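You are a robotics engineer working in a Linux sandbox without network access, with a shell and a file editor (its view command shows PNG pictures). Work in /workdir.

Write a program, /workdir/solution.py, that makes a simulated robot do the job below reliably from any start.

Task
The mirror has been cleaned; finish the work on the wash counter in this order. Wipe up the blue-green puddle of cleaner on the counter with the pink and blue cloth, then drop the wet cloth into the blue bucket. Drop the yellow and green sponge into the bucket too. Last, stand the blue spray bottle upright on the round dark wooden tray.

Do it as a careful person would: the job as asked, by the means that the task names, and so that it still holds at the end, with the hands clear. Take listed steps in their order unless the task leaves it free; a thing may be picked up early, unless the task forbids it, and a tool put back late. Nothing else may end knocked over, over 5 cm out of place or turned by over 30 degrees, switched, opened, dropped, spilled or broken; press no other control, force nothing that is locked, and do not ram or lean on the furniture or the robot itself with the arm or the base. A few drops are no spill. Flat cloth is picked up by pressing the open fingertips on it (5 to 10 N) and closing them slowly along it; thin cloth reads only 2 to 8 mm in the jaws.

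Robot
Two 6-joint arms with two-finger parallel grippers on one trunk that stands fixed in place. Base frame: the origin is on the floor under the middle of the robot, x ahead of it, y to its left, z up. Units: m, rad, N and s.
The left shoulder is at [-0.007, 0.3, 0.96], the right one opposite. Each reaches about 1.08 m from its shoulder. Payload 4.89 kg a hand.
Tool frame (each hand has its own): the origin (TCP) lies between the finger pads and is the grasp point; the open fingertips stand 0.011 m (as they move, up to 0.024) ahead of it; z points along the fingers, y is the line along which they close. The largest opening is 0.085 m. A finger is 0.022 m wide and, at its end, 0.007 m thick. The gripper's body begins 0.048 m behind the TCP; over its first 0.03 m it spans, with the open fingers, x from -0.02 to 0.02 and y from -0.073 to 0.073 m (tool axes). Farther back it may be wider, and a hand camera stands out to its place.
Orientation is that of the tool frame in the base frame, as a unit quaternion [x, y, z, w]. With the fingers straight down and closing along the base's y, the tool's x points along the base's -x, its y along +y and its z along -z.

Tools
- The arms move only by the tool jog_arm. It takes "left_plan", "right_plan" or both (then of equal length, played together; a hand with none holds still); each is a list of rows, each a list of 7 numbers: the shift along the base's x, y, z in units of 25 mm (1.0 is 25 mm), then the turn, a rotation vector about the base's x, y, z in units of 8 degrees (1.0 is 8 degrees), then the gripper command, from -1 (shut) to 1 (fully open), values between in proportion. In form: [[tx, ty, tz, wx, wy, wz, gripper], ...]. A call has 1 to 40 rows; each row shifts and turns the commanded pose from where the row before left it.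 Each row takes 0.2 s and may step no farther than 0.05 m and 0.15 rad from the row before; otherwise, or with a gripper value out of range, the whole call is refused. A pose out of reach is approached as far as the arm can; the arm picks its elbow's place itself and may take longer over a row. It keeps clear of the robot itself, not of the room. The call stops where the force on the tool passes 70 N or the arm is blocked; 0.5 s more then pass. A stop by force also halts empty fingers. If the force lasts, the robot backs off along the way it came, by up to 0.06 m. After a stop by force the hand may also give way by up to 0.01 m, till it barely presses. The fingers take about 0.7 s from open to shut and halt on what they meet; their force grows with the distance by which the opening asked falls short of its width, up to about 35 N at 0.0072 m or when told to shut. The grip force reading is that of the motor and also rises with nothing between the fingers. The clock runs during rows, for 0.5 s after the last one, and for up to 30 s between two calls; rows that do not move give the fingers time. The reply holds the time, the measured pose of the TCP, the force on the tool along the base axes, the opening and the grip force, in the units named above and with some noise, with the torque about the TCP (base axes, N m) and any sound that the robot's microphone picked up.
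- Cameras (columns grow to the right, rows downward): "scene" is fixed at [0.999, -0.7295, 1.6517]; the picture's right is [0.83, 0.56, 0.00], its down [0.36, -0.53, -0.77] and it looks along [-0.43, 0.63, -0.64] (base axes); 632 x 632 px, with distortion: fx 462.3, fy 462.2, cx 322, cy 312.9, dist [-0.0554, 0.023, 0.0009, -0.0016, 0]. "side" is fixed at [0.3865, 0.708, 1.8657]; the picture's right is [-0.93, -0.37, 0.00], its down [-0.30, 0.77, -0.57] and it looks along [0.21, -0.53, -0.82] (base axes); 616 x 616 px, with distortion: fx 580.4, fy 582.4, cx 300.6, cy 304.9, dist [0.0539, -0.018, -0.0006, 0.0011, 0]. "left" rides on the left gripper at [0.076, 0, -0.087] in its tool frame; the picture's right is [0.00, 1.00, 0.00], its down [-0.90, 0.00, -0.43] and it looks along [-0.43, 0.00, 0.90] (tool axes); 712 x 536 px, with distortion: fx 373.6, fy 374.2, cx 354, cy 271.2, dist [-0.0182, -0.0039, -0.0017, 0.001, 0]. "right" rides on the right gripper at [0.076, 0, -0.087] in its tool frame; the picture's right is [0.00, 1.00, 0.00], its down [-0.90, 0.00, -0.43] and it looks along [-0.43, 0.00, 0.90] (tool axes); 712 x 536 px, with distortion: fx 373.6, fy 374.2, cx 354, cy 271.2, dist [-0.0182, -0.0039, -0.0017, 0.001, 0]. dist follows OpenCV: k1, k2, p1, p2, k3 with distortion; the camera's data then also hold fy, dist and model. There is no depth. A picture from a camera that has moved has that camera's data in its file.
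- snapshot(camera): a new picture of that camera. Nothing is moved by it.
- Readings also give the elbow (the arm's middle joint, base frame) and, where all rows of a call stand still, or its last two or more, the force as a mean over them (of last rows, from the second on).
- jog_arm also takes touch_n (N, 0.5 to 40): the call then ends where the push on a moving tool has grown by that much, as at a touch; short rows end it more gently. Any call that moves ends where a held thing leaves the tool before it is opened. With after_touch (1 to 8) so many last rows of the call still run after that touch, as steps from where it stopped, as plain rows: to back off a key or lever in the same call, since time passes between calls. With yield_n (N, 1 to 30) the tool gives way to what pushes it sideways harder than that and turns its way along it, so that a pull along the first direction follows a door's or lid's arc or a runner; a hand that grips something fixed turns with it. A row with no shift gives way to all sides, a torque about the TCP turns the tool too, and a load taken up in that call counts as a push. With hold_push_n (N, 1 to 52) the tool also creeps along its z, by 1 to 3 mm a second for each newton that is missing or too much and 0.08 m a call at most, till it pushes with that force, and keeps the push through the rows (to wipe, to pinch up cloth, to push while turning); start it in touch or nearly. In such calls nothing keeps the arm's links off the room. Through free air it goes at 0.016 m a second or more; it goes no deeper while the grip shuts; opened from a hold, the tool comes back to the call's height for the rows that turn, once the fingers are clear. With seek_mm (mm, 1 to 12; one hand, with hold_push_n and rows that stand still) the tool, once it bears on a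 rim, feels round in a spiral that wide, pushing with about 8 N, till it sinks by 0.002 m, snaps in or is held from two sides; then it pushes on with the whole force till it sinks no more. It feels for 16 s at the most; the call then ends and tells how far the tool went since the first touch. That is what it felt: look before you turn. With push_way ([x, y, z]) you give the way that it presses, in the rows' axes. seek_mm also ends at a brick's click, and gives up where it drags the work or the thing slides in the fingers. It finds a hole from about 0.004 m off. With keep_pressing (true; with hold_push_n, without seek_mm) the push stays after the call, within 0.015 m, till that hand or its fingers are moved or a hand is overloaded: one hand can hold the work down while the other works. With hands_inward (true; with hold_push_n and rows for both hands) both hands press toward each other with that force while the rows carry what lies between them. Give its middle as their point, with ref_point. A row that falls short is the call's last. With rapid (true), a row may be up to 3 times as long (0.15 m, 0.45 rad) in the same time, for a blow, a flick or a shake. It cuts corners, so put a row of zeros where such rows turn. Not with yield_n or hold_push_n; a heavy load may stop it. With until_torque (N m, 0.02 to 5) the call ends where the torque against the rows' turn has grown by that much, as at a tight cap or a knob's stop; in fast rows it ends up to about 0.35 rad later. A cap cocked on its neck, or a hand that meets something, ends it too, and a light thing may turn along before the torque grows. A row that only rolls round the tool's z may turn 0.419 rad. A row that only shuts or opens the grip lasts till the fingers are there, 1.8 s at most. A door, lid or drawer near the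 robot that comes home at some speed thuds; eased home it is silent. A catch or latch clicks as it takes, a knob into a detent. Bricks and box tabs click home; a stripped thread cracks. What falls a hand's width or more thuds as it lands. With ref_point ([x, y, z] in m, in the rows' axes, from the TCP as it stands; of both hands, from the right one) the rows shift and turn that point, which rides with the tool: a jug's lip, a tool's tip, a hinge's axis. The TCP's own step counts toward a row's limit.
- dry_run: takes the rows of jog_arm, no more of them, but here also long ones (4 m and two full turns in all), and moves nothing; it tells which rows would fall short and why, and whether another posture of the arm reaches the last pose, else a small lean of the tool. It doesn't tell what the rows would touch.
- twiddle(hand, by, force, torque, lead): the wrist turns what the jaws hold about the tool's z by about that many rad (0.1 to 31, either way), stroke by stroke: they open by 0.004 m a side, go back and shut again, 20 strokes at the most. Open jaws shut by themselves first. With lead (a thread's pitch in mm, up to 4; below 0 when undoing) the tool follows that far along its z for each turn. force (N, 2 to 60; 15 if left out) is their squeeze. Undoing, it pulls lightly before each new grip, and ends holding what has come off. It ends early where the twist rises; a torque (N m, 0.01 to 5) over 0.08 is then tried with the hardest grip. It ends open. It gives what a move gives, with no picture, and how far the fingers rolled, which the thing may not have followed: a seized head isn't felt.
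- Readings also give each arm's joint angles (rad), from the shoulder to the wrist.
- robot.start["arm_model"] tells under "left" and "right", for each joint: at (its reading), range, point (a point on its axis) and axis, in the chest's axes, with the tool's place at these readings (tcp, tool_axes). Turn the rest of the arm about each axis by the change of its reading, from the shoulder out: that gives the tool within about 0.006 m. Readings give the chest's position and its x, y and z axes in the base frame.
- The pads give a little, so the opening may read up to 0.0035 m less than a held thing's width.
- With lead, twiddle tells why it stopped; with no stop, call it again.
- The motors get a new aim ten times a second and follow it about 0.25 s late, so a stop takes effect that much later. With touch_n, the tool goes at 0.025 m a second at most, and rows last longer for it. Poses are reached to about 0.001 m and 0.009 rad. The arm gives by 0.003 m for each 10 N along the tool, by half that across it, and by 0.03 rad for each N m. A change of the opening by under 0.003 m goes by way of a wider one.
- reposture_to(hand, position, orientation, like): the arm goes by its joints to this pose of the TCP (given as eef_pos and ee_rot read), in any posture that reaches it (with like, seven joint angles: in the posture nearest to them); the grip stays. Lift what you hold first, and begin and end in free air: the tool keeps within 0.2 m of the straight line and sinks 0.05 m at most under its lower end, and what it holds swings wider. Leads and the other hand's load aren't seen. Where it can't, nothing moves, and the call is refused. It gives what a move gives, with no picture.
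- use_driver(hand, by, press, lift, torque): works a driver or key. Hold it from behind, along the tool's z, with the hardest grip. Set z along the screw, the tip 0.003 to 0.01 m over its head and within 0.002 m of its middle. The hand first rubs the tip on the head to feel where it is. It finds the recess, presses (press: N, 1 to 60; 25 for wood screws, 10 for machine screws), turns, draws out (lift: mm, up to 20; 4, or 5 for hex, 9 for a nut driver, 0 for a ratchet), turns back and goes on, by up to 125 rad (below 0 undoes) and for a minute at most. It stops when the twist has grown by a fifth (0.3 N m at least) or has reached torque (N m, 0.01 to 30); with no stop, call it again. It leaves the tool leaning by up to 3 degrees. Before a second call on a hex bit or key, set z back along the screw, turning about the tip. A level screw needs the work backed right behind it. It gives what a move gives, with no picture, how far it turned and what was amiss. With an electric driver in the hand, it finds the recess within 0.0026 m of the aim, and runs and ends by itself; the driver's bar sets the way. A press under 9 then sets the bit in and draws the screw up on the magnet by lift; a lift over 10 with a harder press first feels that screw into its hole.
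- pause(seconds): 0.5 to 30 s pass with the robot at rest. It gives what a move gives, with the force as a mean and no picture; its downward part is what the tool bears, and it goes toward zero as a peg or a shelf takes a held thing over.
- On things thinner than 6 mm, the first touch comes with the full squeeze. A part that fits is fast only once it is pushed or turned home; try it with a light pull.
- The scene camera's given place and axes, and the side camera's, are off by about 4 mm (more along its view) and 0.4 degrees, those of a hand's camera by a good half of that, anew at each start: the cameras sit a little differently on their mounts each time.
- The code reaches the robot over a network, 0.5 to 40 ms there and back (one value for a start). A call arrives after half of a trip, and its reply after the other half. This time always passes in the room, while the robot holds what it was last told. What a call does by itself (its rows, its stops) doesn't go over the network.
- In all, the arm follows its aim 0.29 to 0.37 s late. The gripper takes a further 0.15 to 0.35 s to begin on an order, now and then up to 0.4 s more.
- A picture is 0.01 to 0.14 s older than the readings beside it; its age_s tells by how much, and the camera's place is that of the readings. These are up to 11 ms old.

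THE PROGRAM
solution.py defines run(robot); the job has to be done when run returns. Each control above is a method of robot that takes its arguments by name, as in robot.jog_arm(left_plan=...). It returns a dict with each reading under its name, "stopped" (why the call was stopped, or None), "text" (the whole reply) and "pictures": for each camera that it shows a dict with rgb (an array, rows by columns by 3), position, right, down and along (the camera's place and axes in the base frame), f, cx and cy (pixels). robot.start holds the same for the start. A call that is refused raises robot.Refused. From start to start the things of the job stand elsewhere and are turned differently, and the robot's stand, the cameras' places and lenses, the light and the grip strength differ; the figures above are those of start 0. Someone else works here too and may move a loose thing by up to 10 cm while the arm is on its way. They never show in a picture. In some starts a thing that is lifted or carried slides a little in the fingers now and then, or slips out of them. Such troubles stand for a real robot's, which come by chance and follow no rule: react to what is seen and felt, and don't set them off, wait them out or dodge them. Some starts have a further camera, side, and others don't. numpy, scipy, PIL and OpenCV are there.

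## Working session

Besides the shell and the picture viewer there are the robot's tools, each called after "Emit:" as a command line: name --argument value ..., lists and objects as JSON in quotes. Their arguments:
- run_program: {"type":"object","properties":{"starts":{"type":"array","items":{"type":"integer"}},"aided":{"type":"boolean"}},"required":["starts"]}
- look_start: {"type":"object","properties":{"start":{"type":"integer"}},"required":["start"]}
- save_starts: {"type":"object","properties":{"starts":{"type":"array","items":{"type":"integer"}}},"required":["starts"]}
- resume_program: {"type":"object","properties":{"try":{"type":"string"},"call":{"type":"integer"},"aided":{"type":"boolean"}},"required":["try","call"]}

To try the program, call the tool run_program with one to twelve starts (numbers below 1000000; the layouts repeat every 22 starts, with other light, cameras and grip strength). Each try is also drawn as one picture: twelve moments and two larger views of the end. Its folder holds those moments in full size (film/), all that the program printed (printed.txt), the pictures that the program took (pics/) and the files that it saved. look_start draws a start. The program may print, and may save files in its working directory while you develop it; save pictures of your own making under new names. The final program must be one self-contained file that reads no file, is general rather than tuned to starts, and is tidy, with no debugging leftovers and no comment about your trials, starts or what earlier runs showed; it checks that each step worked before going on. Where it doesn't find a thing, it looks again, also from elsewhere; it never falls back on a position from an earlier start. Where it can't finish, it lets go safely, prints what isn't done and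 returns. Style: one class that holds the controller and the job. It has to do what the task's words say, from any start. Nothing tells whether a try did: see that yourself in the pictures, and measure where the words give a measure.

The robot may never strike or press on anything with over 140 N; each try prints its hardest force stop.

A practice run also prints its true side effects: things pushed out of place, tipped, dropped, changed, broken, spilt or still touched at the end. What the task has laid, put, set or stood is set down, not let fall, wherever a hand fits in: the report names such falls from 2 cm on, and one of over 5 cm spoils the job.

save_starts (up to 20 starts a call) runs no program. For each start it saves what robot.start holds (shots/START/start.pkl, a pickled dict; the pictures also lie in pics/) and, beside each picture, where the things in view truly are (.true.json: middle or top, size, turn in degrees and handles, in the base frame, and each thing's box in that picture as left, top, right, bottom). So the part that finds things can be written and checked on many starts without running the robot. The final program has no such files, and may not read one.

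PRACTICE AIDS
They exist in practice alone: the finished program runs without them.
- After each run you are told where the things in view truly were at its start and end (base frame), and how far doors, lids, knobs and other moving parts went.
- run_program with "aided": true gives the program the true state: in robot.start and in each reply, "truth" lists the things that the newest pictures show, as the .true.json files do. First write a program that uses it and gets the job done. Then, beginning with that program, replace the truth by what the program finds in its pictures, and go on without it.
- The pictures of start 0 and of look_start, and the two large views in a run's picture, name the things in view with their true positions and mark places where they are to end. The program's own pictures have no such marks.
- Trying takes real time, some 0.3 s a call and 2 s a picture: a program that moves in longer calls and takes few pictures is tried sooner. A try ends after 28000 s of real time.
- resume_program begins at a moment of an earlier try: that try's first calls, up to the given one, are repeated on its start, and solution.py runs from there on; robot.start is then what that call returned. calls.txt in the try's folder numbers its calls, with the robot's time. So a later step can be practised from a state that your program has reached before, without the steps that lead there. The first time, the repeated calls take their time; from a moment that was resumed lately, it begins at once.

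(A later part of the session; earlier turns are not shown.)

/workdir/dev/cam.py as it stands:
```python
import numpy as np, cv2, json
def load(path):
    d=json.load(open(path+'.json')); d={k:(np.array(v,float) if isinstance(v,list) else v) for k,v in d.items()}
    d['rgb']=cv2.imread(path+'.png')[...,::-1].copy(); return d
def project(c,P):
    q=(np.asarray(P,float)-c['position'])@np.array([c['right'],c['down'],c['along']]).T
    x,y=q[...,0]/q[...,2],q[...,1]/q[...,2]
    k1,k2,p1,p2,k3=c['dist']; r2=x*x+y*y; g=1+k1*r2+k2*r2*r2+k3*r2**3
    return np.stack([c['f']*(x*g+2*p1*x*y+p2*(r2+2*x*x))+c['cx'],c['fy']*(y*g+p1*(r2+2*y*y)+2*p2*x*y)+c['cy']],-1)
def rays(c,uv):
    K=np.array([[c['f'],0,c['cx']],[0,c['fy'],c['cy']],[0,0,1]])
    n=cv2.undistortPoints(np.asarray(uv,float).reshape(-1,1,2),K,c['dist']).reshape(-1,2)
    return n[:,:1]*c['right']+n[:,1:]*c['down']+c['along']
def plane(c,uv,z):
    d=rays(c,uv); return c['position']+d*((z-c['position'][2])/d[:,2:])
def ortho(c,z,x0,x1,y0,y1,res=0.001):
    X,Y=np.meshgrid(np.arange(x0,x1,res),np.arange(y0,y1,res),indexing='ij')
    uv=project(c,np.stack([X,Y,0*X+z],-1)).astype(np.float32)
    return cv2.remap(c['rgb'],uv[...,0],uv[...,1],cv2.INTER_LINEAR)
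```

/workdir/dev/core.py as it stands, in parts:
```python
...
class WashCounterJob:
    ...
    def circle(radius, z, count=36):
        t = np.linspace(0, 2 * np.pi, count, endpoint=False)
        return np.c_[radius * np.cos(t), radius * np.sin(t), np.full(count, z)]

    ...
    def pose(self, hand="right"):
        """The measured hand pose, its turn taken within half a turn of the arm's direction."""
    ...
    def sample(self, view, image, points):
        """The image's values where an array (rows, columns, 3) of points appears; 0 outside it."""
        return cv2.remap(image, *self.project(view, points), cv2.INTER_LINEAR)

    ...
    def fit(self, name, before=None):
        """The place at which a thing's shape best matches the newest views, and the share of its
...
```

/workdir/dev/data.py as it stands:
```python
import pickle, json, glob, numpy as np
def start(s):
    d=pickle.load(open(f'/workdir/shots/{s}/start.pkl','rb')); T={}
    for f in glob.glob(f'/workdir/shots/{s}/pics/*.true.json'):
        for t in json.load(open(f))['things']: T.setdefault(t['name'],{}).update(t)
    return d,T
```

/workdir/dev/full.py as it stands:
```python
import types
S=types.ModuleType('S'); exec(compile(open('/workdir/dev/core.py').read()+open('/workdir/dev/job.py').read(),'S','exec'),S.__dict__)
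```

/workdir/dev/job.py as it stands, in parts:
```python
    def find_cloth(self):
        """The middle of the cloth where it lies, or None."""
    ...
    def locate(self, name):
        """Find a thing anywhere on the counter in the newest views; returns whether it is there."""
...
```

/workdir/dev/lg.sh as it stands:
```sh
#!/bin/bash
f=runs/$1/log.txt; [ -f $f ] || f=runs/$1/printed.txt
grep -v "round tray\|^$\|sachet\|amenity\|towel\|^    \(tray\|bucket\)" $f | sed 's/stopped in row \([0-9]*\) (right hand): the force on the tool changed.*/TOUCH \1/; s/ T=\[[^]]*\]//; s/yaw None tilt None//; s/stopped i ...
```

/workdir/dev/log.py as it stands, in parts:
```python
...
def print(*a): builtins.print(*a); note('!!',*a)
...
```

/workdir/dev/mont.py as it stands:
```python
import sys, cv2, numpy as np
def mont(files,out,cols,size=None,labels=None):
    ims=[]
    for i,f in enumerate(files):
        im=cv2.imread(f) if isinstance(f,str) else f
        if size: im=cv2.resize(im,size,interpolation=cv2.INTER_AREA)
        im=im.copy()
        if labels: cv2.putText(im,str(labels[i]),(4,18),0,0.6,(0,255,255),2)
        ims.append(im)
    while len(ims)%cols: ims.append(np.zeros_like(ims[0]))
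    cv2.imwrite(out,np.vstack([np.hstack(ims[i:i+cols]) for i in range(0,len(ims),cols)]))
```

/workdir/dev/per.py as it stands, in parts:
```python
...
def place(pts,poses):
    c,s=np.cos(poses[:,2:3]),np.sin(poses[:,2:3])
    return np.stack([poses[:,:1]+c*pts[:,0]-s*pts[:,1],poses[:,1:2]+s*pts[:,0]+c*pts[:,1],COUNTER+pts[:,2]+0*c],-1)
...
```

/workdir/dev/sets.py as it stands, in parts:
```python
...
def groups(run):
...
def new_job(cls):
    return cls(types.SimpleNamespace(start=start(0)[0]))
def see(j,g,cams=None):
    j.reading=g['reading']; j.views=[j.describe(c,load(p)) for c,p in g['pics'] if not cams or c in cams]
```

```bash
cd /workdir/dev; cat > t_close.py <<'E'
from sets import *
from full import S
np.set_printoptions(precision=3,suppress=True,linewidth=170)
for run in sys.argv[1:]:
    j=new_job(S.WashCounterJob); G=groups(run); see(j,G[0])
    for n in ('bucket','tray','bottle','sponge'): j.locate(n)
    for g in G[1:]:
        j.reading=g['reading']; p=j.pose(); T=g['truth']
        if g['reading']['right_gripper_width']<0.08: continue
        for name,key in(('bottle','glass cleaner spray'),('sponge','sponge'),('cloth','cleaning cloth')):
            t=T[key]; d=np.linalg.norm(p[:3]-t[:3]-[0,0,0.12*(name=='bottle')])
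            if d>0.17 or not any(c=='right' for c,_ in g['pics']): continue
            see(j,g,['right'])
            if name=='cloth': c=j.find_cloth(); print(run,g['n'],name,'d %.3f'%d,p[3:],None if c is None else np.round((c-t[:3])*1000))
            else:
                if np.linalg.norm(j.place[name][:2]-t[:2])>0.05: continue
                q,m=j.fit(name,j.place[name]); print(run,g['n'],name,'d %.3f'%d,p[3:],np.round((q[:2]-t[:2])*1000),'%.0f'%np.degrees((q[2]-(t[3] if name=='bottle' else j.place[name][2])+np.pi)%(2*np.pi)-np.pi),'%.2f'%m)
E
(python3 t_close.py 008_start1 008_start13 008_start15 > /tmp/a.txt 2>&1 & python3 t_close.py 008_start16 008_start2 008_start9 > /tmp/b.txt 2>&1; wait); cat /tmp/a.txt /tmp/b.txt
```

```text
008_start1 6 cloth d 0.151 [-1.162 -0.169 -0.001] [-4.  0.  2.]
008_start13 6 cloth d 0.151 [-0.004  0.05   0.002] [-0.  3.  2.]
008_start13 55 sponge d 0.149 [-1.218 -0.007 -0.005] [ 1. -2.] 1 1.00
008_start13 58 sponge d 0.061 [-1.218 -0.008 -0.003] [ 0. -1.] 0 1.00
008_start13 60 sponge d 0.009 [-1.218 -0.008 -0.003] [0. 1.] 2 1.00
008_start13 76 bottle d 0.142 [-0.471  0.11  -0.002] [-1. -0.] -0 0.92
008_start13 79 bottle d 0.056 [-0.489  0.111  0.003] [-2. -0.] 0 0.93
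008_start13 81 bottle d 0.002 [-0.489  0.111  0.003] [-4.  0.] -0 0.81
008_start15 6 cloth d 0.153 [ 0.008  0.06  -0.004] [-4.  4.  3.]
008_start15 45 sponge d 0.149 [-0.966 -0.398  0.044] [-2.  4.] 4 1.00
008_start15 48 sponge d 0.059 [-0.895 -0.366  0.043] [-4.  4.] 3 1.00
008_start15 50 sponge d 0.010 [-0.878 -0.361  0.05 ] [-2.  4.] 1 0.96
008_start16 6 cloth d 0.154 [0.002 0.082 0.002] [-4.  0.  3.]
008_start16 55 bottle d 0.168 [ 0.209  0.063 -0.15 ] [-4. -5.] -2 0.84
008_start16 55 sponge d 0.150 [ 0.209  0.063 -0.15 ] [ 1. -4.] 0 0.98
008_start16 58 sponge d 0.060 [ 0.217  0.145 -0.09 ] [-3. -3.] 0 1.00
008_start16 60 sponge d 0.011 [ 0.209  0.137 -0.093] [-2. -3.] 0 0.99
008_start16 77 bottle d 0.144 [-1.931 -0.105 -0.   ] [-3. -1.] -1 0.91
008_start16 80 bottle d 0.055 [-1.981 -0.183 -0.005] [-4. -0.] -2 0.98
008_start16 82 bottle d 0.003 [-1.99  -0.191 -0.   ] [-1. -2.] 3 0.97
008_start2 6 cloth d 0.145 [-1.465 -0.655 -0.003] [-4.  2.  2.]
008_start2 45 bottle d 0.166 [ 0.184  0.294 -0.001] [-1. -6.] 1 0.78
008_start2 45 sponge d 0.150 [ 0.184  0.294 -0.001] [-1.  0.] 1 0.99
008_start2 48 sponge d 0.060 [ 0.222  0.328 -0.032] [-4.  0.] 1 1.00
008_start2 50 sponge d 0.011 [ 0.203  0.348 -0.029] [-1. -0.] -1 1.00
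008_start2 66 bottle d 0.145 [-1.919 -0.173  0.004] [ 0. -3.] -0 0.95
008_start2 69 bottle d 0.057 [-1.569 -0.232 -0.003] [-0. -2.] -1 0.98
008_start2 71 bottle d 0.004 [-1.569 -0.234 -0.001] [-0. -3.] 0 1.00
008_start9 6 cloth d 0.141 [-1.507 -0.865 -0.004] [ 2. -1.  3.]
008_start9 55 bottle d 0.168 [-1.622  0.063  0.13 ] [-4.  6.] 1 0.65
008_start9 55 sponge d 0.150 [-1.622  0.063  0.13 ] [1. 0.] -0 0.99
008_start9 58 sponge d 0.056 [-1.629  0.777  0.04 ] [-0. -4.] 2 1.00
008_start9 60 sponge d 0.014 [-1.636  0.729  0.051] [ 1. -3.] -0 0.99
008_start9 76 bottle d 0.144 [-0.834  0.245  0.001] [-1.  3.] -0 0.88
008_start9 79 bottle d 0.057 [-0.863  0.249  0.   ] [-4.  5.] -1 0.86
008_start9 81 bottle d 0.005 [-0.863  0.249  0.   ] [-5.  7.] 2 0.76
```

```bash
cd /workdir; cat dev/core.py dev/job.py dev/log.py > solution.py; python3 -c "import solution"
```

```text
(no output)
```

Emit:
run_program --starts '[47,48,50,52,54,55,56,58]' --aided true

```text
start 47: the program ran to its end; ended at 240 s after 115 calls; force stops 0; side effects: none; picture: runs/009_start47/film.png
truly, at the start (base frame, m): cleaning cloth middle [0.886, -0.096, 0.818]; bucket middle [0.638, 0.352, 0.932], turned 175.0 degrees; sponge middle [0.513, -0.048, 0.816]; glass cleaner spray middle [0.631, -0.175, 0.935], turned 122.0 degrees; round tray top [0.892, -0.095, 0.805], turned -90.0 degrees; glass cleaner spray trigger middle [0.651, -0.206, 1.025], turned to -0.0 degrees (shut 0.0, open 20.0)
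truly, at the end (base frame, m): cleaning cloth middle [0.684, 0.35, 0.823]; bucket middle [0.638, 0.352, 0.932], turned 175.0 degrees; sponge middle [0.606, 0.402, 0.82]; glass cleaner spray middle [0.884, -0.095, 0.94], turned 161.0 degrees; round tray top [0.892, -0.095, 0.805], turned -90.0 degrees
truly, parts that move: glass cleaner spray trigger turns from 0 (shut) to 20 (open) degrees: -0 at the start, -0 to -0 on the way, -0 at the end; amenity box lid turns from 0 (shut) to 100 (open) degrees: -0 at the start, -0 to -0 on the way, -0 at the end; basin stopper slides from 0 (shut) to 13 (open) mm: 13 at the start, 13 to 13 on the way, 13 at the end; towel ring turns from 0 (shut) to 100 (open) degrees: 0 at the start, 0 to 0 on the way, 0 at the end; bucket handle turns from 93 (shut) to -93 (open) degrees: 93 at the start, 93 to 93 on the way, 93 at the end
The job is done.

start 48: the program ran to its end; ended at 329 s after 162 calls; force stops 0; side effects: none; picture: runs/009_start48/film.png
truly, at the start (base frame, m): cleaning cloth middle [0.872, -0.154, 0.817]; bucket middle [0.601, 0.381, 0.932], turned 41.0 degrees; sponge middle [0.616, -0.251, 0.816]; glass cleaner spray middle [0.67, -0.125, 0.935], turned -95.0 degrees; round tray top [0.878, -0.154, 0.805], turned -89.0 degrees; bucket handle middle [0.688, 0.28, 1.038], turned to 93.0 degrees (shut 93.0, open -93.0); glass cleaner spray trigger middle [0.673, -0.088, 1.025], turned to -0.0 degrees (shut 0.0, open 20.0)
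truly, at the end (base frame, m): cleaning cloth middle [0.6, 0.37, 0.815]; bucket middle [0.601, 0.381, 0.932], turned 41.0 degrees; sponge middle [0.561, 0.398, 0.833]; glass cleaner spray middle [0.877, -0.151, 0.94], turned -112.0 degrees; round tray top [0.878, -0.154, 0.805], turned -89.0 degrees
truly, parts that move: bucket handle turns from 93 (shut) to -93 (open) degrees: 93 at the start, 93 to 93 on the way, 93 at the end; glass cleaner spray trigger turns from 0 (shut) to 20 (open) degrees: -0 at the start, -0 to -0 on the way, -0 at the end; amenity box lid turns from 0 (shut) to 100 (open) degrees: -0 at the start, -0 to -0 on the way, -0 at the end; towel ring turns from 0 (shut) to 100 (open) degrees: 0 at the start, 0 to 0 on the way, 0 at the end
While trying to drop the sponge into the bucket: stopped in row 5 (right hand): the held thing left the tool; the commanded pose is now the measured one
While trying to stand the spray on the tray: the bottle is not in the fingers
While trying to stand the spray on the tray: the bottle is not in the fingers
While trying to stand the spray on the tray: stopped in row 1 (right hand): the held thing left the tool; the commanded pose is now the measured one
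The job is done.

start 50: the program ran to its end; ended at 326 s after 164 calls; force stops 0; side effects: none; picture: runs/009_start50/film.png
truly, at the start (base frame, m): cleaning cloth middle [0.886, -0.146, 0.818]; bucket middle [0.57, 0.392, 0.932], turned -90.0 degrees; sponge middle [0.592, -0.173, 0.816]; glass cleaner spray middle [0.639, -0.287, 0.935], turned -171.0 degrees; round tray top [0.892, -0.145, 0.805], turned -90.0 degrees; bucket handle middle [0.437, 0.391, 1.038], turned to 93.0 degrees (shut 93.0, open -93.0)
truly, at the end (base frame, m): cleaning cloth middle [0.568, 0.371, 0.814]; bucket middle [0.57, 0.392, 0.932], turned -90.0 degrees; sponge middle [0.524, 0.407, 0.827]; glass cleaner spray middle [0.897, -0.146, 0.94], turned -170.0 degrees
truly, parts that move: bucket handle turns from 93 (shut) to -93 (open) degrees: 93 at the start, 93 to 93 on the way, 93 at the end; glass cleaner spray trigger turns from 0 (shut) to 20 (open) degrees: -0 at the start, -0 to -0 on the way, -0 at the end; amenity box lid turns from 0 (shut) to 100 (open) degrees: -0 at the start, -0 to -0 on the way, -0 at the end; basin stopper slides from 0 (shut) to 13 (open) mm: 13 at the start, 13 to 13 on the way, 13 at the end; towel ring turns from 0 (shut) to 100 (open) degrees: 0 at the start, 0 to 0 on the way, 0 at the end
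The job is done.

start 52: the program ran to its end; ended at 201 s after 98 calls; force stops 0; side effects: none; picture: runs/009_start52/film.png
truly, at the start (base frame, m): cleaning cloth middle [0.869, -0.154, 0.817]; bucket middle [0.613, 0.22, 0.932], turned -118.0 degrees; sponge middle [0.521, -0.245, 0.816]; glass cleaner spray middle [0.647, -0.172, 0.935], turned 93.0 degrees; round tray top [0.875, -0.154, 0.805], turned -88.0 degrees; bucket handle middle [0.496, 0.283, 1.038], turned to 93.0 degrees (shut 93.0, open -93.0)
truly, at the end (base frame, m): cleaning cloth middle [0.607, 0.221, 0.818]; bucket middle [0.613, 0.22, 0.932], turned -118.0 degrees; sponge middle [0.587, 0.155, 0.837]; glass cleaner spray middle [0.867, -0.158, 0.94], turned 71.0 degrees; bucket handle middle [0.496, 0.283, 1.038], turned to 93.0 degrees (shut 93.0, open -93.0)
truly, parts that move: bucket handle turns from 93 (shut) to -93 (open) degrees: 93 at the start, 93 to 93 on the way, 93 at the end; glass cleaner spray trigger turns from 0 (shut) to 20 (open) degrees: -0 at the start, -0 to -0 on the way, -0 at the end; amenity box lid turns from 0 (shut) to 100 (open) degrees: -0 at the start, -0 to -0 on the way, -0 at the end; towel ring turns from 0 (shut) to 100 (open) degrees: 0 at the start, 0 to 0 on the way, 0 at the end
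The job is done.

start 54: the program ran to its end; ended at 260 s after 132 calls; force stops 0; side effects: none; picture: runs/009_start54/film.png
truly, at the start (base frame, m): cleaning cloth middle [0.936, -0.146, 0.818]; bucket middle [0.672, 0.232, 0.932], turned -178.0 degrees; sponge middle [0.596, -0.143, 0.816]; glass cleaner spray middle [0.663, -0.299, 0.935], turned -132.0 degrees; round tray top [0.942, -0.145, 0.805], turned -90.0 degrees; glass cleaner spray trigger middle [0.687, -0.272, 1.025], turned to -0.0 degrees (shut 0.0, open 20.0)
truly, at the end (base frame, m): cleaning cloth middle [0.677, 0.209, 0.815]; bucket middle [0.672, 0.232, 0.932], turned -178.0 degrees; sponge middle [0.637, 0.263, 0.833]; glass cleaner spray middle [0.941, -0.144, 0.94], turned -141.0 degrees; round tray top [0.942, -0.145, 0.805], turned -90.0 degrees
truly, parts that move: glass cleaner spray trigger turns from 0 (shut) to 20 (open) degrees: -0 at the start, -0 to -0 on the way, -0 at the end; amenity box lid turns from 0 (shut) to 100 (open) degrees: -0 at the start, -0 to -0 on the way, -0 at the end; basin stopper slides from 0 (shut) to 13 (open) mm: 13 at the start, 13 to 13 on the way, 13 at the end; towel ring turns from 0 (shut) to 100 (open) degrees: 0 at the start, 0 to 0 on the way, 0 at the end; bucket handle turns from 93 (shut) to -93 (open) degrees: 93 at the start, 93 to 93 on the way, 93 at the end
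The job is done.

start 55: the program ran to its end; ended at 230 s after 109 calls; force stops 0; side effects: none; picture: runs/009_start55/film.png
truly, at the start (base frame, m): cleaning cloth middle [0.886, -0.145, 0.818]; bucket middle [0.575, 0.198, 0.932], turned 177.0 degrees; sponge middle [0.524, -0.309, 0.816]; glass cleaner spray middle [0.67, -0.286, 0.935], turned -54.0 degrees; round tray top [0.892, -0.145, 0.805], turned -90.0 degrees; glass cleaner spray trigger middle [0.648, -0.256, 1.025], turned to -0.0 degrees (shut 0.0, open 20.0); bucket handle middle [0.582, 0.331, 1.038], turned to 93.0 degrees (shut 93.0, open -93.0)
truly, at the end (base frame, m): cleaning cloth middle [0.577, 0.21, 0.815]; bucket middle [0.575, 0.198, 0.932], turned 177.0 degrees; sponge middle [0.565, 0.157, 0.837]; glass cleaner spray middle [0.89, -0.146, 0.94], turned -21.0 degrees; round tray top [0.892, -0.145, 0.805], turned -90.0 degrees
truly, parts that move: glass cleaner spray trigger turns from 0 (shut) to 20 (open) degrees: -0 at the start, -0 to -0 on the way, -0 at the end; bucket handle turns from 93 (shut) to -93 (open) degrees: 93 at the start, 93 to 93 on the way, 93 at the end; amenity box lid turns from 0 (shut) to 100 (open) degrees: -0 at the start, -0 to -0 on the way, -0 at the end; basin stopper slides from 0 (shut) to 13 (open) mm: 13 at the start, 13 to 13 on the way, 13 at the end; towel ring turns from 0 (shut) to 100 (open) degrees: 0 at the start, 0 to 0 on the way, 0 at the end
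The job is done.

start 56: the program ran to its end; ended at 254 s after 125 calls; force stops 0; side effects: none; picture: runs/009_start56/film.png
truly, at the start (base frame, m): cleaning cloth middle [0.869, -0.164, 0.817]; bucket middle [0.62, 0.219, 0.932], turned 79.0 degrees; sponge middle [0.512, -0.142, 0.816]; glass cleaner spray middle [0.569, -0.307, 0.935], turned -105.0 degrees; round tray top [0.869, -0.17, 0.805], turned -179.0 degrees; glass cleaner spray trigger middle [0.578, -0.271, 1.025], turned to -0.0 degrees (shut 0.0, open 20.0)
truly, at the end (base frame, m): cleaning cloth middle [0.604, 0.218, 0.817]; bucket middle [0.62, 0.219, 0.932], turned 78.0 degrees; sponge middle [0.642, 0.163, 0.834]; glass cleaner spray middle [0.869, -0.168, 0.94], turned -106.0 degrees; round tray top [0.869, -0.17, 0.805], turned -179.0 degrees
truly, parts that move: glass cleaner spray trigger turns from 0 (shut) to 20 (open) degrees: -0 at the start, -0 to -0 on the way, -0 at the end; amenity box lid turns from 0 (shut) to 100 (open) degrees: -0 at the start, -0 to -0 on the way, -0 at the end; bucket handle turns from 93 (shut) to -93 (open) degrees: 93 at the start, 93 to 93 on the way, 93 at the end; towel ring turns from 0 (shut) to 100 (open) degrees: 0 at the start, 0 to 0 on the way, 0 at the end
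The job is done.

start 58: the program ran to its end; ended at 248 s after 114 calls; force stops 0; side effects: none; picture: runs/009_start58/film.png
truly, at the start (base frame, m): cleaning cloth middle [0.836, -0.195, 0.818]; bucket middle [0.557, 0.232, 0.932], turned 81.0 degrees; sponge middle [0.463, -0.268, 0.816]; glass cleaner spray middle [0.564, -0.266, 0.935], turned -98.0 degrees; round tray top [0.842, -0.195, 0.805], turned -90.0 degrees; bucket handle middle [0.688, 0.211, 1.038], turned to 93.0 degrees (shut 93.0, open -93.0); glass cleaner spray trigger middle [0.57, -0.229, 1.025], turned to -0.0 degrees (shut 0.0, open 20.0)
truly, at the end (base frame, m): cleaning cloth middle [0.559, 0.228, 0.815]; bucket middle [0.557, 0.232, 0.932], turned 81.0 degrees; sponge middle [0.55, 0.249, 0.841]; glass cleaner spray middle [0.844, -0.192, 0.94], turned -100.0 degrees; round tray top [0.842, -0.195, 0.805], turned -90.0 degrees
truly, parts that move: bucket handle turns from 93 (shut) to -93 (open) degrees: 93 at the start, 93 to 93 on the way, 93 at the end; glass cleaner spray trigger turns from 0 (shut) to 20 (open) degrees: -0 at the start, -0 to -0 on the way, -0 at the end; amenity box lid turns from 0 (shut) to 100 (open) degrees: -0 at the start, -0 to -0 on the way, -0 at the end; basin stopper slides from 0 (shut) to 13 (open) mm: 13 at the start, 13 to 13 on the way, 13 at the end; towel ring turns from 0 (shut) to 100 (open) degrees: 0 at the start, 0 to 0 on the way, 0 at the end
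The job is done.
```

```bash
cd /workdir; sed -n 254,290p dev/core.py; grep -n "take_sponge\|wet left" runs/009_start48/log.txt; dev/lg.sh 009_start48 | awk '/in bucket cloth/{f=1} f' | cut -c1-210
```

```text
        count = np.r_[0, np.cumsum(np.diff(fine) * np.maximum(1 / stride, turning / 0.125)[1:])]
        poses = along(np.interp(np.linspace(0, count[-1], int(count[-1]) + 2), count, fine))
        frames = Rotation.from_matrix(self.tool_axes(poses))
        turns = (frames[1:] * frames[:-1].inv()).as_rotvec()
        return np.c_[np.diff(poses[:, :3], axis=0) / 0.025, turns / np.radians(8),
                     np.full(len(turns), self.grip[hand])]

    def jog(self, rows, hand="right", **options):
        """Play the rows. Returns whether they ended at a touch that was asked for, and raises
        if they were stopped otherwise or the hand has lost what it held."""
        for part in np.array_split(rows, -(-len(rows) // 40)):
            self.reading = self.robot.jog_arm(**{hand + "_plan": part.tolist()}, **options)
            if self.held and self.reading["right_gripper_width"] < THINNEST_HOLD:
                lost, self.held, self.load = self.held, None, self.load[:0]
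                raise RuntimeError(f"the {lost} is not in the fingers")
            if self.reading["stopped"]:
                if "touch_n" in options and "as much as was asked" in self.reading["stopped"]:
                    return True
                raise RuntimeError(self.reading["stopped"])
        return False

    def travel(self, goal, touching=(), hand="right"):
        if self.length(goal - self.pose(hand)) > 0.006:
            self.jog(self.rows(self.route(goal, touching, hand), hand, touching=touching), hand)

    def feel_towards(self, *corners, force=3):
        """Go slowly through the corners; returns whether a touch ended it."""
        return self.jog(self.rows(corners, step=0.005), touch_n=force)

    def set_opening(self, width, steps=1, **options):
        value = 2 * width / WIDEST - 1
        values = np.r_[np.linspace(self.grip["right"], value, steps + 1)[1:], value, value]
        self.grip["right"] = value
        self.jog(np.c_[np.zeros((len(values), 6)), values], **options)

    def release(self, steps=1):
        self.held, self.load = None, self.load[:0]
13:    wet left 1923 [(1923, [0.629, -0.006])]
48:    wet left 351 [(321, [0.683, -0.046]), (30, [0.652, 0.071])]
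80:    wet left 0 []
    in bucket cloth True
    posture [ 0.616 -0.256  0.826 -0.498 -0.335  0.073] 0.015
#64 r31 t=136.2 (19s) [0.6513, -0.2841, 0.9597] F=[-0.6, 0.5, 0.0] w=0.0852/0.1   
    bottle [ 0.666 -0.132  4.632] 0.59
    sponge [ 0.615 -0.255  2.648] 0.94
    posture [ 0.615 -0.255  0.826 -0.494 -0.347  0.095] 0.015
#69 r8 t=142.8 (10s) [0.6288, -0.2699, 0.8775] F=[-0.1, 0.2, -0.2] w=0.0852/0.1   
    sponge [ 0.613 -0.254  2.635] 1.00
    posture [ 0.613 -0.254  0.826 -0.506 -0.353  0.099] 0.015
#71 r1 t=144.2 (3s) [0.6271, -0.2684, 0.8762] F=[0.3, 0.5, 0.5] w=0.0852/0.1   
#72 r12 t=147.2 (12s) [0.6119, -0.2542, 0.8278] F=[-0.1, -0.8, 0.0] w=0.0852/0.2 {'touch_n': 4}  
    sponge [ 0.612 -0.253  2.642] 1.00
#74 r3 t=149.4 (10s) [0.6126, -0.2542, 0.829] F=[-0.4, 0.4, 3.5] w=0.0507/6.3   
#75 r5 t=151.2 (12s) [0.6247, -0.267, 0.8894] F=[0.1, -0.6, 0.5] w=0.049/0.1   5 (right hand): the held thing left the tool; the commanded pose is now the measured one 
!! While trying to drop the sponge into the bucket:  5 (right hand): the held thing left the tool; the commanded pose is now the measured one
#76 r4 t=152.6 (3s) [0.6386, -0.2821, 0.9555] F=[0.6, -0.4, 0.1] w=0.049/0.0   
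#77 r21 t=158.4 (15s) [0.4835, -0.2004, 1.4207] F=[0.6, -0.7, -0.3] w=0.049/0.1   
#78 r3 t=160.2 (3s) [0.4835, -0.2004, 1.4207] F=[-0.2, 1.1, 0.6] w=0.085/0.1   
#79 l15 t=165.2 (10s) [0.3792, 0.1402, 1.4193] F=[0.1, 0.7, -0.4] w=0.0851/0.1   
  TRUE#80 sponge [ 0.619 -0.276  0.816] 
    bottle [ 0.668 -0.132  4.625] 0.87
    sponge [ 0.621 -0.282 -0.254] 0.89
#82 l15 t=172.6 (15s) [0.3396, 0.5002, 1.4203] F=[0.4, -0.7, 0.0] w=0.0851/0.1   
    posture [ 0.621 -0.282  0.826 -0.254  0.099  0.029] 0.030
#83 r17 t=178.3 (10s) [0.6048, -0.2815, 0.9636] F=[-0.3, 0.7, -0.5] w=0.085/0.0   
    bottle [ 0.667 -0.131  4.661] 0.56
    sponge [ 0.618 -0.28  -0.275] 0.90
    posture [ 0.618 -0.28   0.826 -0.275  0.099  0.052] 0.030
#88 r9 t=187.7 (17s) [0.6124, -0.281, 0.8811] F=[0.5, -0.2, 1.1] w=0.085/0.1   
    sponge [ 0.617 -0.28  -0.264] 1.00
    posture [ 0.617 -0.28   0.826 -0.264  0.099  0.039] 0.030
#90 r1 t=189.8 (3s) [0.6116, -0.2805, 0.8814] F=[0.1, 0.6, -1.2] w=0.085/0.0   
#91 r12 t=192.9 (13s) [0.617, -0.2824, 0.8249] F=[-0.2, -0.4, -0.3] w=0.085/0.0 {'touch_n': 4}  
    sponge [ 0.614 -0.277 -0.246] 1.00
#93 r3 t=195.1 (12s) [0.6169, -0.2822, 0.8265] F=[0.0, 0.7, 3.1] w=0.0506/7.1   
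#94 r5 t=196.8 (13s) [0.61, -0.2795, 0.8948] F=[-0.7, 0.2, 0.7] w=0.0506/5.7   
  TRUE#95 sponge [ 0.61  -0.279  0.881] 
    sponge in fingers True
    posture [ 0.59   0.365  1.061 -1.25  -0.406  0.458] 0.025
#96 r32 t=205.9 (67s) [0.5899, 0.3666, 1.1807] F=[-1.5, -0.3, -0.5] w=0.0504/4.9   
  TRUE#97 sponge [0.593 0.374 1.17 ] 
    bottle [ 0.667 -0.13   4.66 ] 0.48
    posture [ 0.589  0.368  1.06  -1.268 -0.443  0.435] 0.025
#101 r2 t=210.8 (28s) [0.5899, 0.3664, 1.1806] F=[-0.8, 1.0, -0.6] w=0.0504/5.0   
#102 r7 t=212.8 (15s) [0.5883, 0.3669, 1.0612] F=[1.1, -0.9, 1.1] w=0.0504/5.7   
#103 r3 t=214.6 (27s) [0.5884, 0.367, 1.061] F=[-0.5, -0.7, -0.9] w=0.0851/0.1   ['heard: thud']
#104 r5 t=216.2 (4s) [0.591, 0.3684, 1.1793] F=[-0.1, 0.5, -0.2] w=0.0851/0.1   
  TRUE#105 cleaning cloth [0.6   0.37  0.815] 
  TRUE#105 sponge [0.561 0.398 0.833] 
    in bucket sponge True
#106 l15 t=221.0 (12s) [0.3807, 0.1405, 1.4207] F=[0.6, -1.1, 0.8] w=0.0851/0.1   
    posture [ 0.874 -0.16   1.103 -2.005 -0.24   0.   ] 0.030
#107 r21 t=227.8 (13s) [0.6648, -0.1658, 1.1907] F=[0.4, -0.2, -0.1] w=0.0851/0.0   
    bottle [ 0.668 -0.129  4.636] 0.79
    posture [ 0.874 -0.16   1.103 -2.009 -0.239  0.   ] 0.030
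#112 r5 t=234.2 (11s) [0.6664, -0.14, 1.1098] F=[0.3, 0.2, -0.1] w=0.0851/0.1   
    bottle [ 0.669 -0.127  4.598] 0.95
    posture [ 0.874 -0.16   1.103 -2.012 -0.239  0.   ] 0.030
#114 r2 t=236.7 (5s) [0.6676, -0.1403, 1.1085] F=[0.1, 0.6, -0.4] w=0.0851/0.0   
#115 r12 t=239.7 (6s) [0.6696, -0.1267, 1.0566] F=[0.3, -0.1, 0.5] w=0.0851/0.1 {'touch_n': 4}  
    bottle [ 0.669 -0.128  4.621] 0.99
#117 r7 t=243.9 (10s) [0.6695, -0.1268, 1.0568] F=[-0.1, -0.2, 0.6] w=0.0241/39.0   
#118 r4 t=246.5 (11s) [0.6693, -0.1271, 1.104] F=[-0.1, -0.5, 0.0] w=0.0/30.9   4 (right hand): the held thing left the tool; the commanded pose is now the measured one 
!! While trying to stand the spray on the tray: the bottle is not in the fingers
#119 r4 t=247.9 (4s) [0.6684, -0.1413, 1.1721] F=[-0.5, 0.0, 0.5] w=0.0/31.1   
#120 r22 t=253.0 (13s) [0.4797, -0.2012, 1.4189] F=[0.5, -0.8, 0.5] w=0.0/30.9   
#121 r3 t=255.0 (3s) [0.4797, -0.2013, 1.4189] F=[0.3, 0.0, -0.2] w=0.0845/0.0   
    bottle [ 0.667 -0.132  4.57 ] 0.86
    posture [ 0.873 -0.16   1.103  1.108  0.229  0.   ] 0.030
#124 r20 t=262.6 (14s) [0.663, -0.1627, 1.1934] F=[-0.2, -0.4, -0.3] w=0.0845/0.2   
    bottle [ 0.67  -0.132  4.579] 0.79
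    posture [ 0.873 -0.16   1.103  1.09   0.225  0.   ] 0.030
#129 r5 t=268.2 (9s) [0.6667, -0.145, 1.1096] F=[-0.1, 0.5, -0.3] w=0.0845/0.0   
    bottle [ 0.67  -0.134  4.588] 0.89
    posture [ 0.873 -0.16   1.103  1.117  0.231  0.   ] 0.030
#131 r12 t=272.7 (9s) [0.6688, -0.1331, 1.0569] F=[-0.1, -0.5, -0.2] w=0.0845/0.0 {'touch_n': 4}  
    bottle [ 0.67  -0.134  4.593] 0.81
#133 r7 t=276.3 (8s) [0.6685, -0.1331, 1.0569] F=[-0.3, -1.1, 0.5] w=0.0242/38.8   
#134 r4 t=278.3 (7s) [0.6684, -0.133, 1.1019] F=[-0.3, -0.2, -0.6] w=0.0001/27.8   
!! While trying to stand the spray on the tray: the bottle is not in the fingers
#135 r4 t=279.0 (4s) [0.6687, -0.133, 1.1015] F=[-0.2, 0.2, -0.3] w=0.0001/27.8   1 (right hand): the held thing left the tool; the commanded pose is now the measured one 
!! While trying to stand the spray on the tray:  1 (right hand): the held thing left the tool; the commanded pose is now the measured one
#136 r4 t=280.4 (4s) [0.6663, -0.1461, 1.171] F=[0.4, 0.6, 0.7] w=0.0001/28.0   
#137 r20 t=285.0 (11s) [0.4802, -0.2002, 1.4194] F=[0.8, 0.4, 0.3] w=0.0001/27.4   
#138 r3 t=287.2 (4s) [0.4802, -0.2002, 1.4195] F=[-0.2, -0.9, -0.2] w=0.0851/0.0   
  TRUE#139 glass cleaner spray [ 0.666 -0.133  0.935] yaw -97.0 tilt 0
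    bottle [ 0.664 -0.14   4.558] 0.88
    posture [ 0.874 -0.16   1.103  1.124  0.235  0.   ] 0.030
#141 r19 t=294.9 (13s) [0.6591, -0.1711, 1.1926] F=[0.5, 0.5, 0.1] w=0.0851/0.1   
    bottle [ 0.667 -0.14   4.594] 0.78
    posture [ 0.874 -0.16   1.103  1.136  0.238  0.   ] 0.030
#146 r6 t=300.7 (8s) [0.6654, -0.1546, 1.1086] F=[-0.8, 0.5, 0.1] w=0.0851/0.2   
    bottle [ 0.667 -0.141  4.596] 0.89
    posture [ 0.874 -0.16   1.103  1.131  0.237  0.   ] 0.030
#148 r12 t=305.2 (9s) [0.6666, -0.1417, 1.0557] F=[0.3, -1.6, -0.1] w=0.0851/0.0 {'touch_n': 4}  
    bottle [ 0.667 -0.14   4.612] 0.81
#150 r7 t=309.3 (9s) [0.6668, -0.1418, 1.0559] F=[0.5, 0.7, -0.8] w=0.0238/38.7   
#151 r4 t=310.7 (5s) [0.6666, -0.1413, 1.1032] F=[0.3, -0.1, -7.6] w=0.0238/38.5   
    posture [ 0.874 -0.16   1.056  1.186  0.237  0.007] 0.031
#152 r13 t=314.2 (9s) [0.8749, -0.1591, 1.1034] F=[-1.1, 0.7, -7.4] w=0.0238/38.1   
  TRUE#153 glass cleaner spray [ 0.878 -0.151  0.983] yaw -112.0 tilt 0
#157 r12 t=318.3 (10s) [0.8742, -0.1603, 1.0609] F=[0.6, 0.3, -6.4] w=0.0238/38.5 {'touch_n': 3} TOUCH 11
#158 r7 t=321.9 (7s) [0.8737, -0.1599, 1.0613] F=[0.7, 0.5, -0.4] w=0.0854/0.0   
#159 r5 t=323.5 (3s) [0.8661, -0.1801, 1.1478] F=[-0.1, -0.1, 0.2] w=0.0854/0.0   
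#160 r23 t=328.8 (11s) [0.4799, -0.1986, 1.42] F=[-0.9, 0.2, -0.2] w=0.0854/0.1   
  TRUE#161 glass cleaner spray [ 0.877 -0.151  0.94 ] yaw -112.0 tilt 0
    bottle [ 0.878 -0.158  4.303] 0.80
!! The job is done.
```

```bash
cd /workdir; for r in runs/009_*; do echo $r; grep "wet left" $r/log.txt | cut -c1-170; done
```

```text
runs/009_start47
    wet left 1926 [(1926, [0.624, -0.001])]
    wet left 162 [(117, [0.641, -0.078]), (45, [0.695, -0.03])]
    wet left 5 []
runs/009_start48
    wet left 1923 [(1923, [0.629, -0.006])]
    wet left 351 [(321, [0.683, -0.046]), (30, [0.652, 0.071])]
    wet left 0 []
runs/009_start50
    wet left 1971 [(1971, [0.629, -0.054])]
    wet left 439 [(390, [0.633, -0.115]), (47, [0.683, -0.016])]
    wet left 132 [(94, [0.657, -0.14]), (38, [0.686, -0.034])]
    wet left 38 [(38, [0.655, -0.154])]
    wet left 45 [(37, [0.705, -0.073])]
runs/009_start52
    wet left 1951 [(1951, [0.626, -0.051])]
    wet left 518 [(518, [0.667, -0.063])]
    wet left 7 []
runs/009_start54
    wet left 1947 [(1947, [0.677, -0.052])]
    wet left 678 [(498, [0.708, -0.102]), (180, [0.687, 0.001])]
    wet left 158 [(137, [0.685, -0.141]), (21, [0.716, 0.01])]
    wet left 0 []
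runs/009_start55
    wet left 2025 [(2025, [0.63, -0.051])]
    wet left 372 [(290, [0.681, -0.042]), (82, [0.588, -0.127])]
    wet left 0 []
runs/009_start56
    wet left 1953 [(1953, [0.629, -0.051])]
    wet left 596 [(596, [0.653, -0.118])]
    wet left 56 [(56, [0.668, -0.155])]
    wet left 26 [(26, [0.598, -0.144])]
    wet left 1 []
runs/009_start58
    wet left 1996 [(1996, [0.579, -0.101])]
    wet left 674 [(674, [0.627, -0.14])]
    wet left 52 [(52, [0.565, -0.204])]
    wet left 1 []
```

```bash
cd /workdir; cat dev/t_wet2.py; cat > dev/t_wet4.py <<'E'
"""ortho views (left camera) of the puddle at each inspection and at the end (right+left)"""
from sets import *
from full import S
import cv2
from mont import mont
W=pickle.load(open('/workdir/dev/worlds.pkl','rb'))
ims=[];labs=[];N=6
for run in sys.argv[1:]:
    s=int(run.split('start')[1]); j=new_job(S.WashCounterJob); G=groups(run); c=W[s%22]['puddle'].mean(0)
    xs,ys=np.meshgrid(np.linspace(0.16,-0.16,300),np.linspace(0.16,-0.16,300),indexing='ij'); pts=np.dstack([c[0]+xs,c[1]+ys,0*xs+0.8])
    L=open('/workdir/runs/'+run+'/log.txt').read().split('\n')
    n=0; marks=[]; paths=[]
    for l in L:
        m=re.match(r'#(\d+)',l)
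        if m: n=int(m.group(1))
        if 'wet left' in l: marks.append(n); paths.append([])
        if l.strip().startswith('path') and paths: paths[-1].append(np.array(eval(l.split('path')[1])))
    pick=[G[0]]+[next(g for g in G if g['n']>m) for m in marks[1:]]
    row=[]
    for k,g in enumerate(pick[:N-1]+[G[-1]]):
        last=g is G[-1]
        see(j,g,['right'] if last else ['left']); v=j.views[0]
        im=j.sample(v,v['rgb'],pts)[...,::-1].copy()
        if not last:
          for p in paths[k]:
            q=np.c_[(0.16-(p[:,1]-c[1]))/0.32*300,(0.16-(p[:,0]-c[0]))/0.32*300].astype(np.int32)
            cv2.polylines(im,[q],False,(0,0,255),1); cv2.circle(im,tuple(map(int,q[0])),3,(0,0,255),1)
        if last:
            while len(row)<N-1: row.append(np.zeros_like(im)); labs.append('')
        row.append(im); labs.append(f"{s} "+('end' if last else str(k)))
    ims+=row
mont(ims,'/workdir/view/a.png',N,labels=labs)
E
cd dev; python3 t_wet4.py 009_start47 009_start48 009_start50 009_start52; cp ../view/a.png ../view/b.png; python3 t_wet4.py 009_start54 009_start55 009_start56 009_start58
```

```text
from sets import *
from core import *
from mont import mont
import ast
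rows=[]
for run in sys.argv[1:]:
    j=new_job(WashCounterJob); G=groups(run); see(j,G[0])
    for n in('bucket','tray','bottle','sponge'): j.place[n]=j.fit(n)[0]
    pts,wet,dry=j.level_map(['wet'],['counter'],0); c=pts[j.patches(wet-dry>0.3,0.006)[0]].mean(0)
    P=np.stack(np.meshgrid(c[0]+np.arange(-.13,.13,.0008),c[1]+np.arange(-.13,.13,.0008),0.8),-1)[:,:,0]
    d='/workdir/runs/'+run; log=open(d+'/log.txt' if os.path.exists(d+'/log.txt') else d+'/printed.txt').read()
    paths=[np.array(ast.literal_eval(x)) for x in re.findall(r'path (\[\[.*\]\])',log)]
    row=[]
    for k,g in enumerate([G[0]]+[g for g in G if g['pics'][0][0]=='left' and len(g['pics'])>2][:4]):
        see(j,g,['left']); v=j.views[0]; im=j.sample(v,v['rgb'][...,::-1].copy(),P); im=np.clip(im*(150/np.median(im[...,1])),0,255).astype(np.uint8)
        if k<len(paths):
            q=((paths[k]-P[0,0,:2])/0.0008).astype(np.int32); cv2.polylines(im,[q],False,(0,0,255),1); cv2.circle(im,tuple(q[0].tolist()),3,(0,0,255),-1)
        cv2.putText(im,f"{run[9:]}:{g['n']}",(2,12),0,0.45,(0,0,0),1); row.append(im)
    rows+=row+[0*im]*(5-len(row))
mont(rows,'/workdir/view/a.png',5)
```

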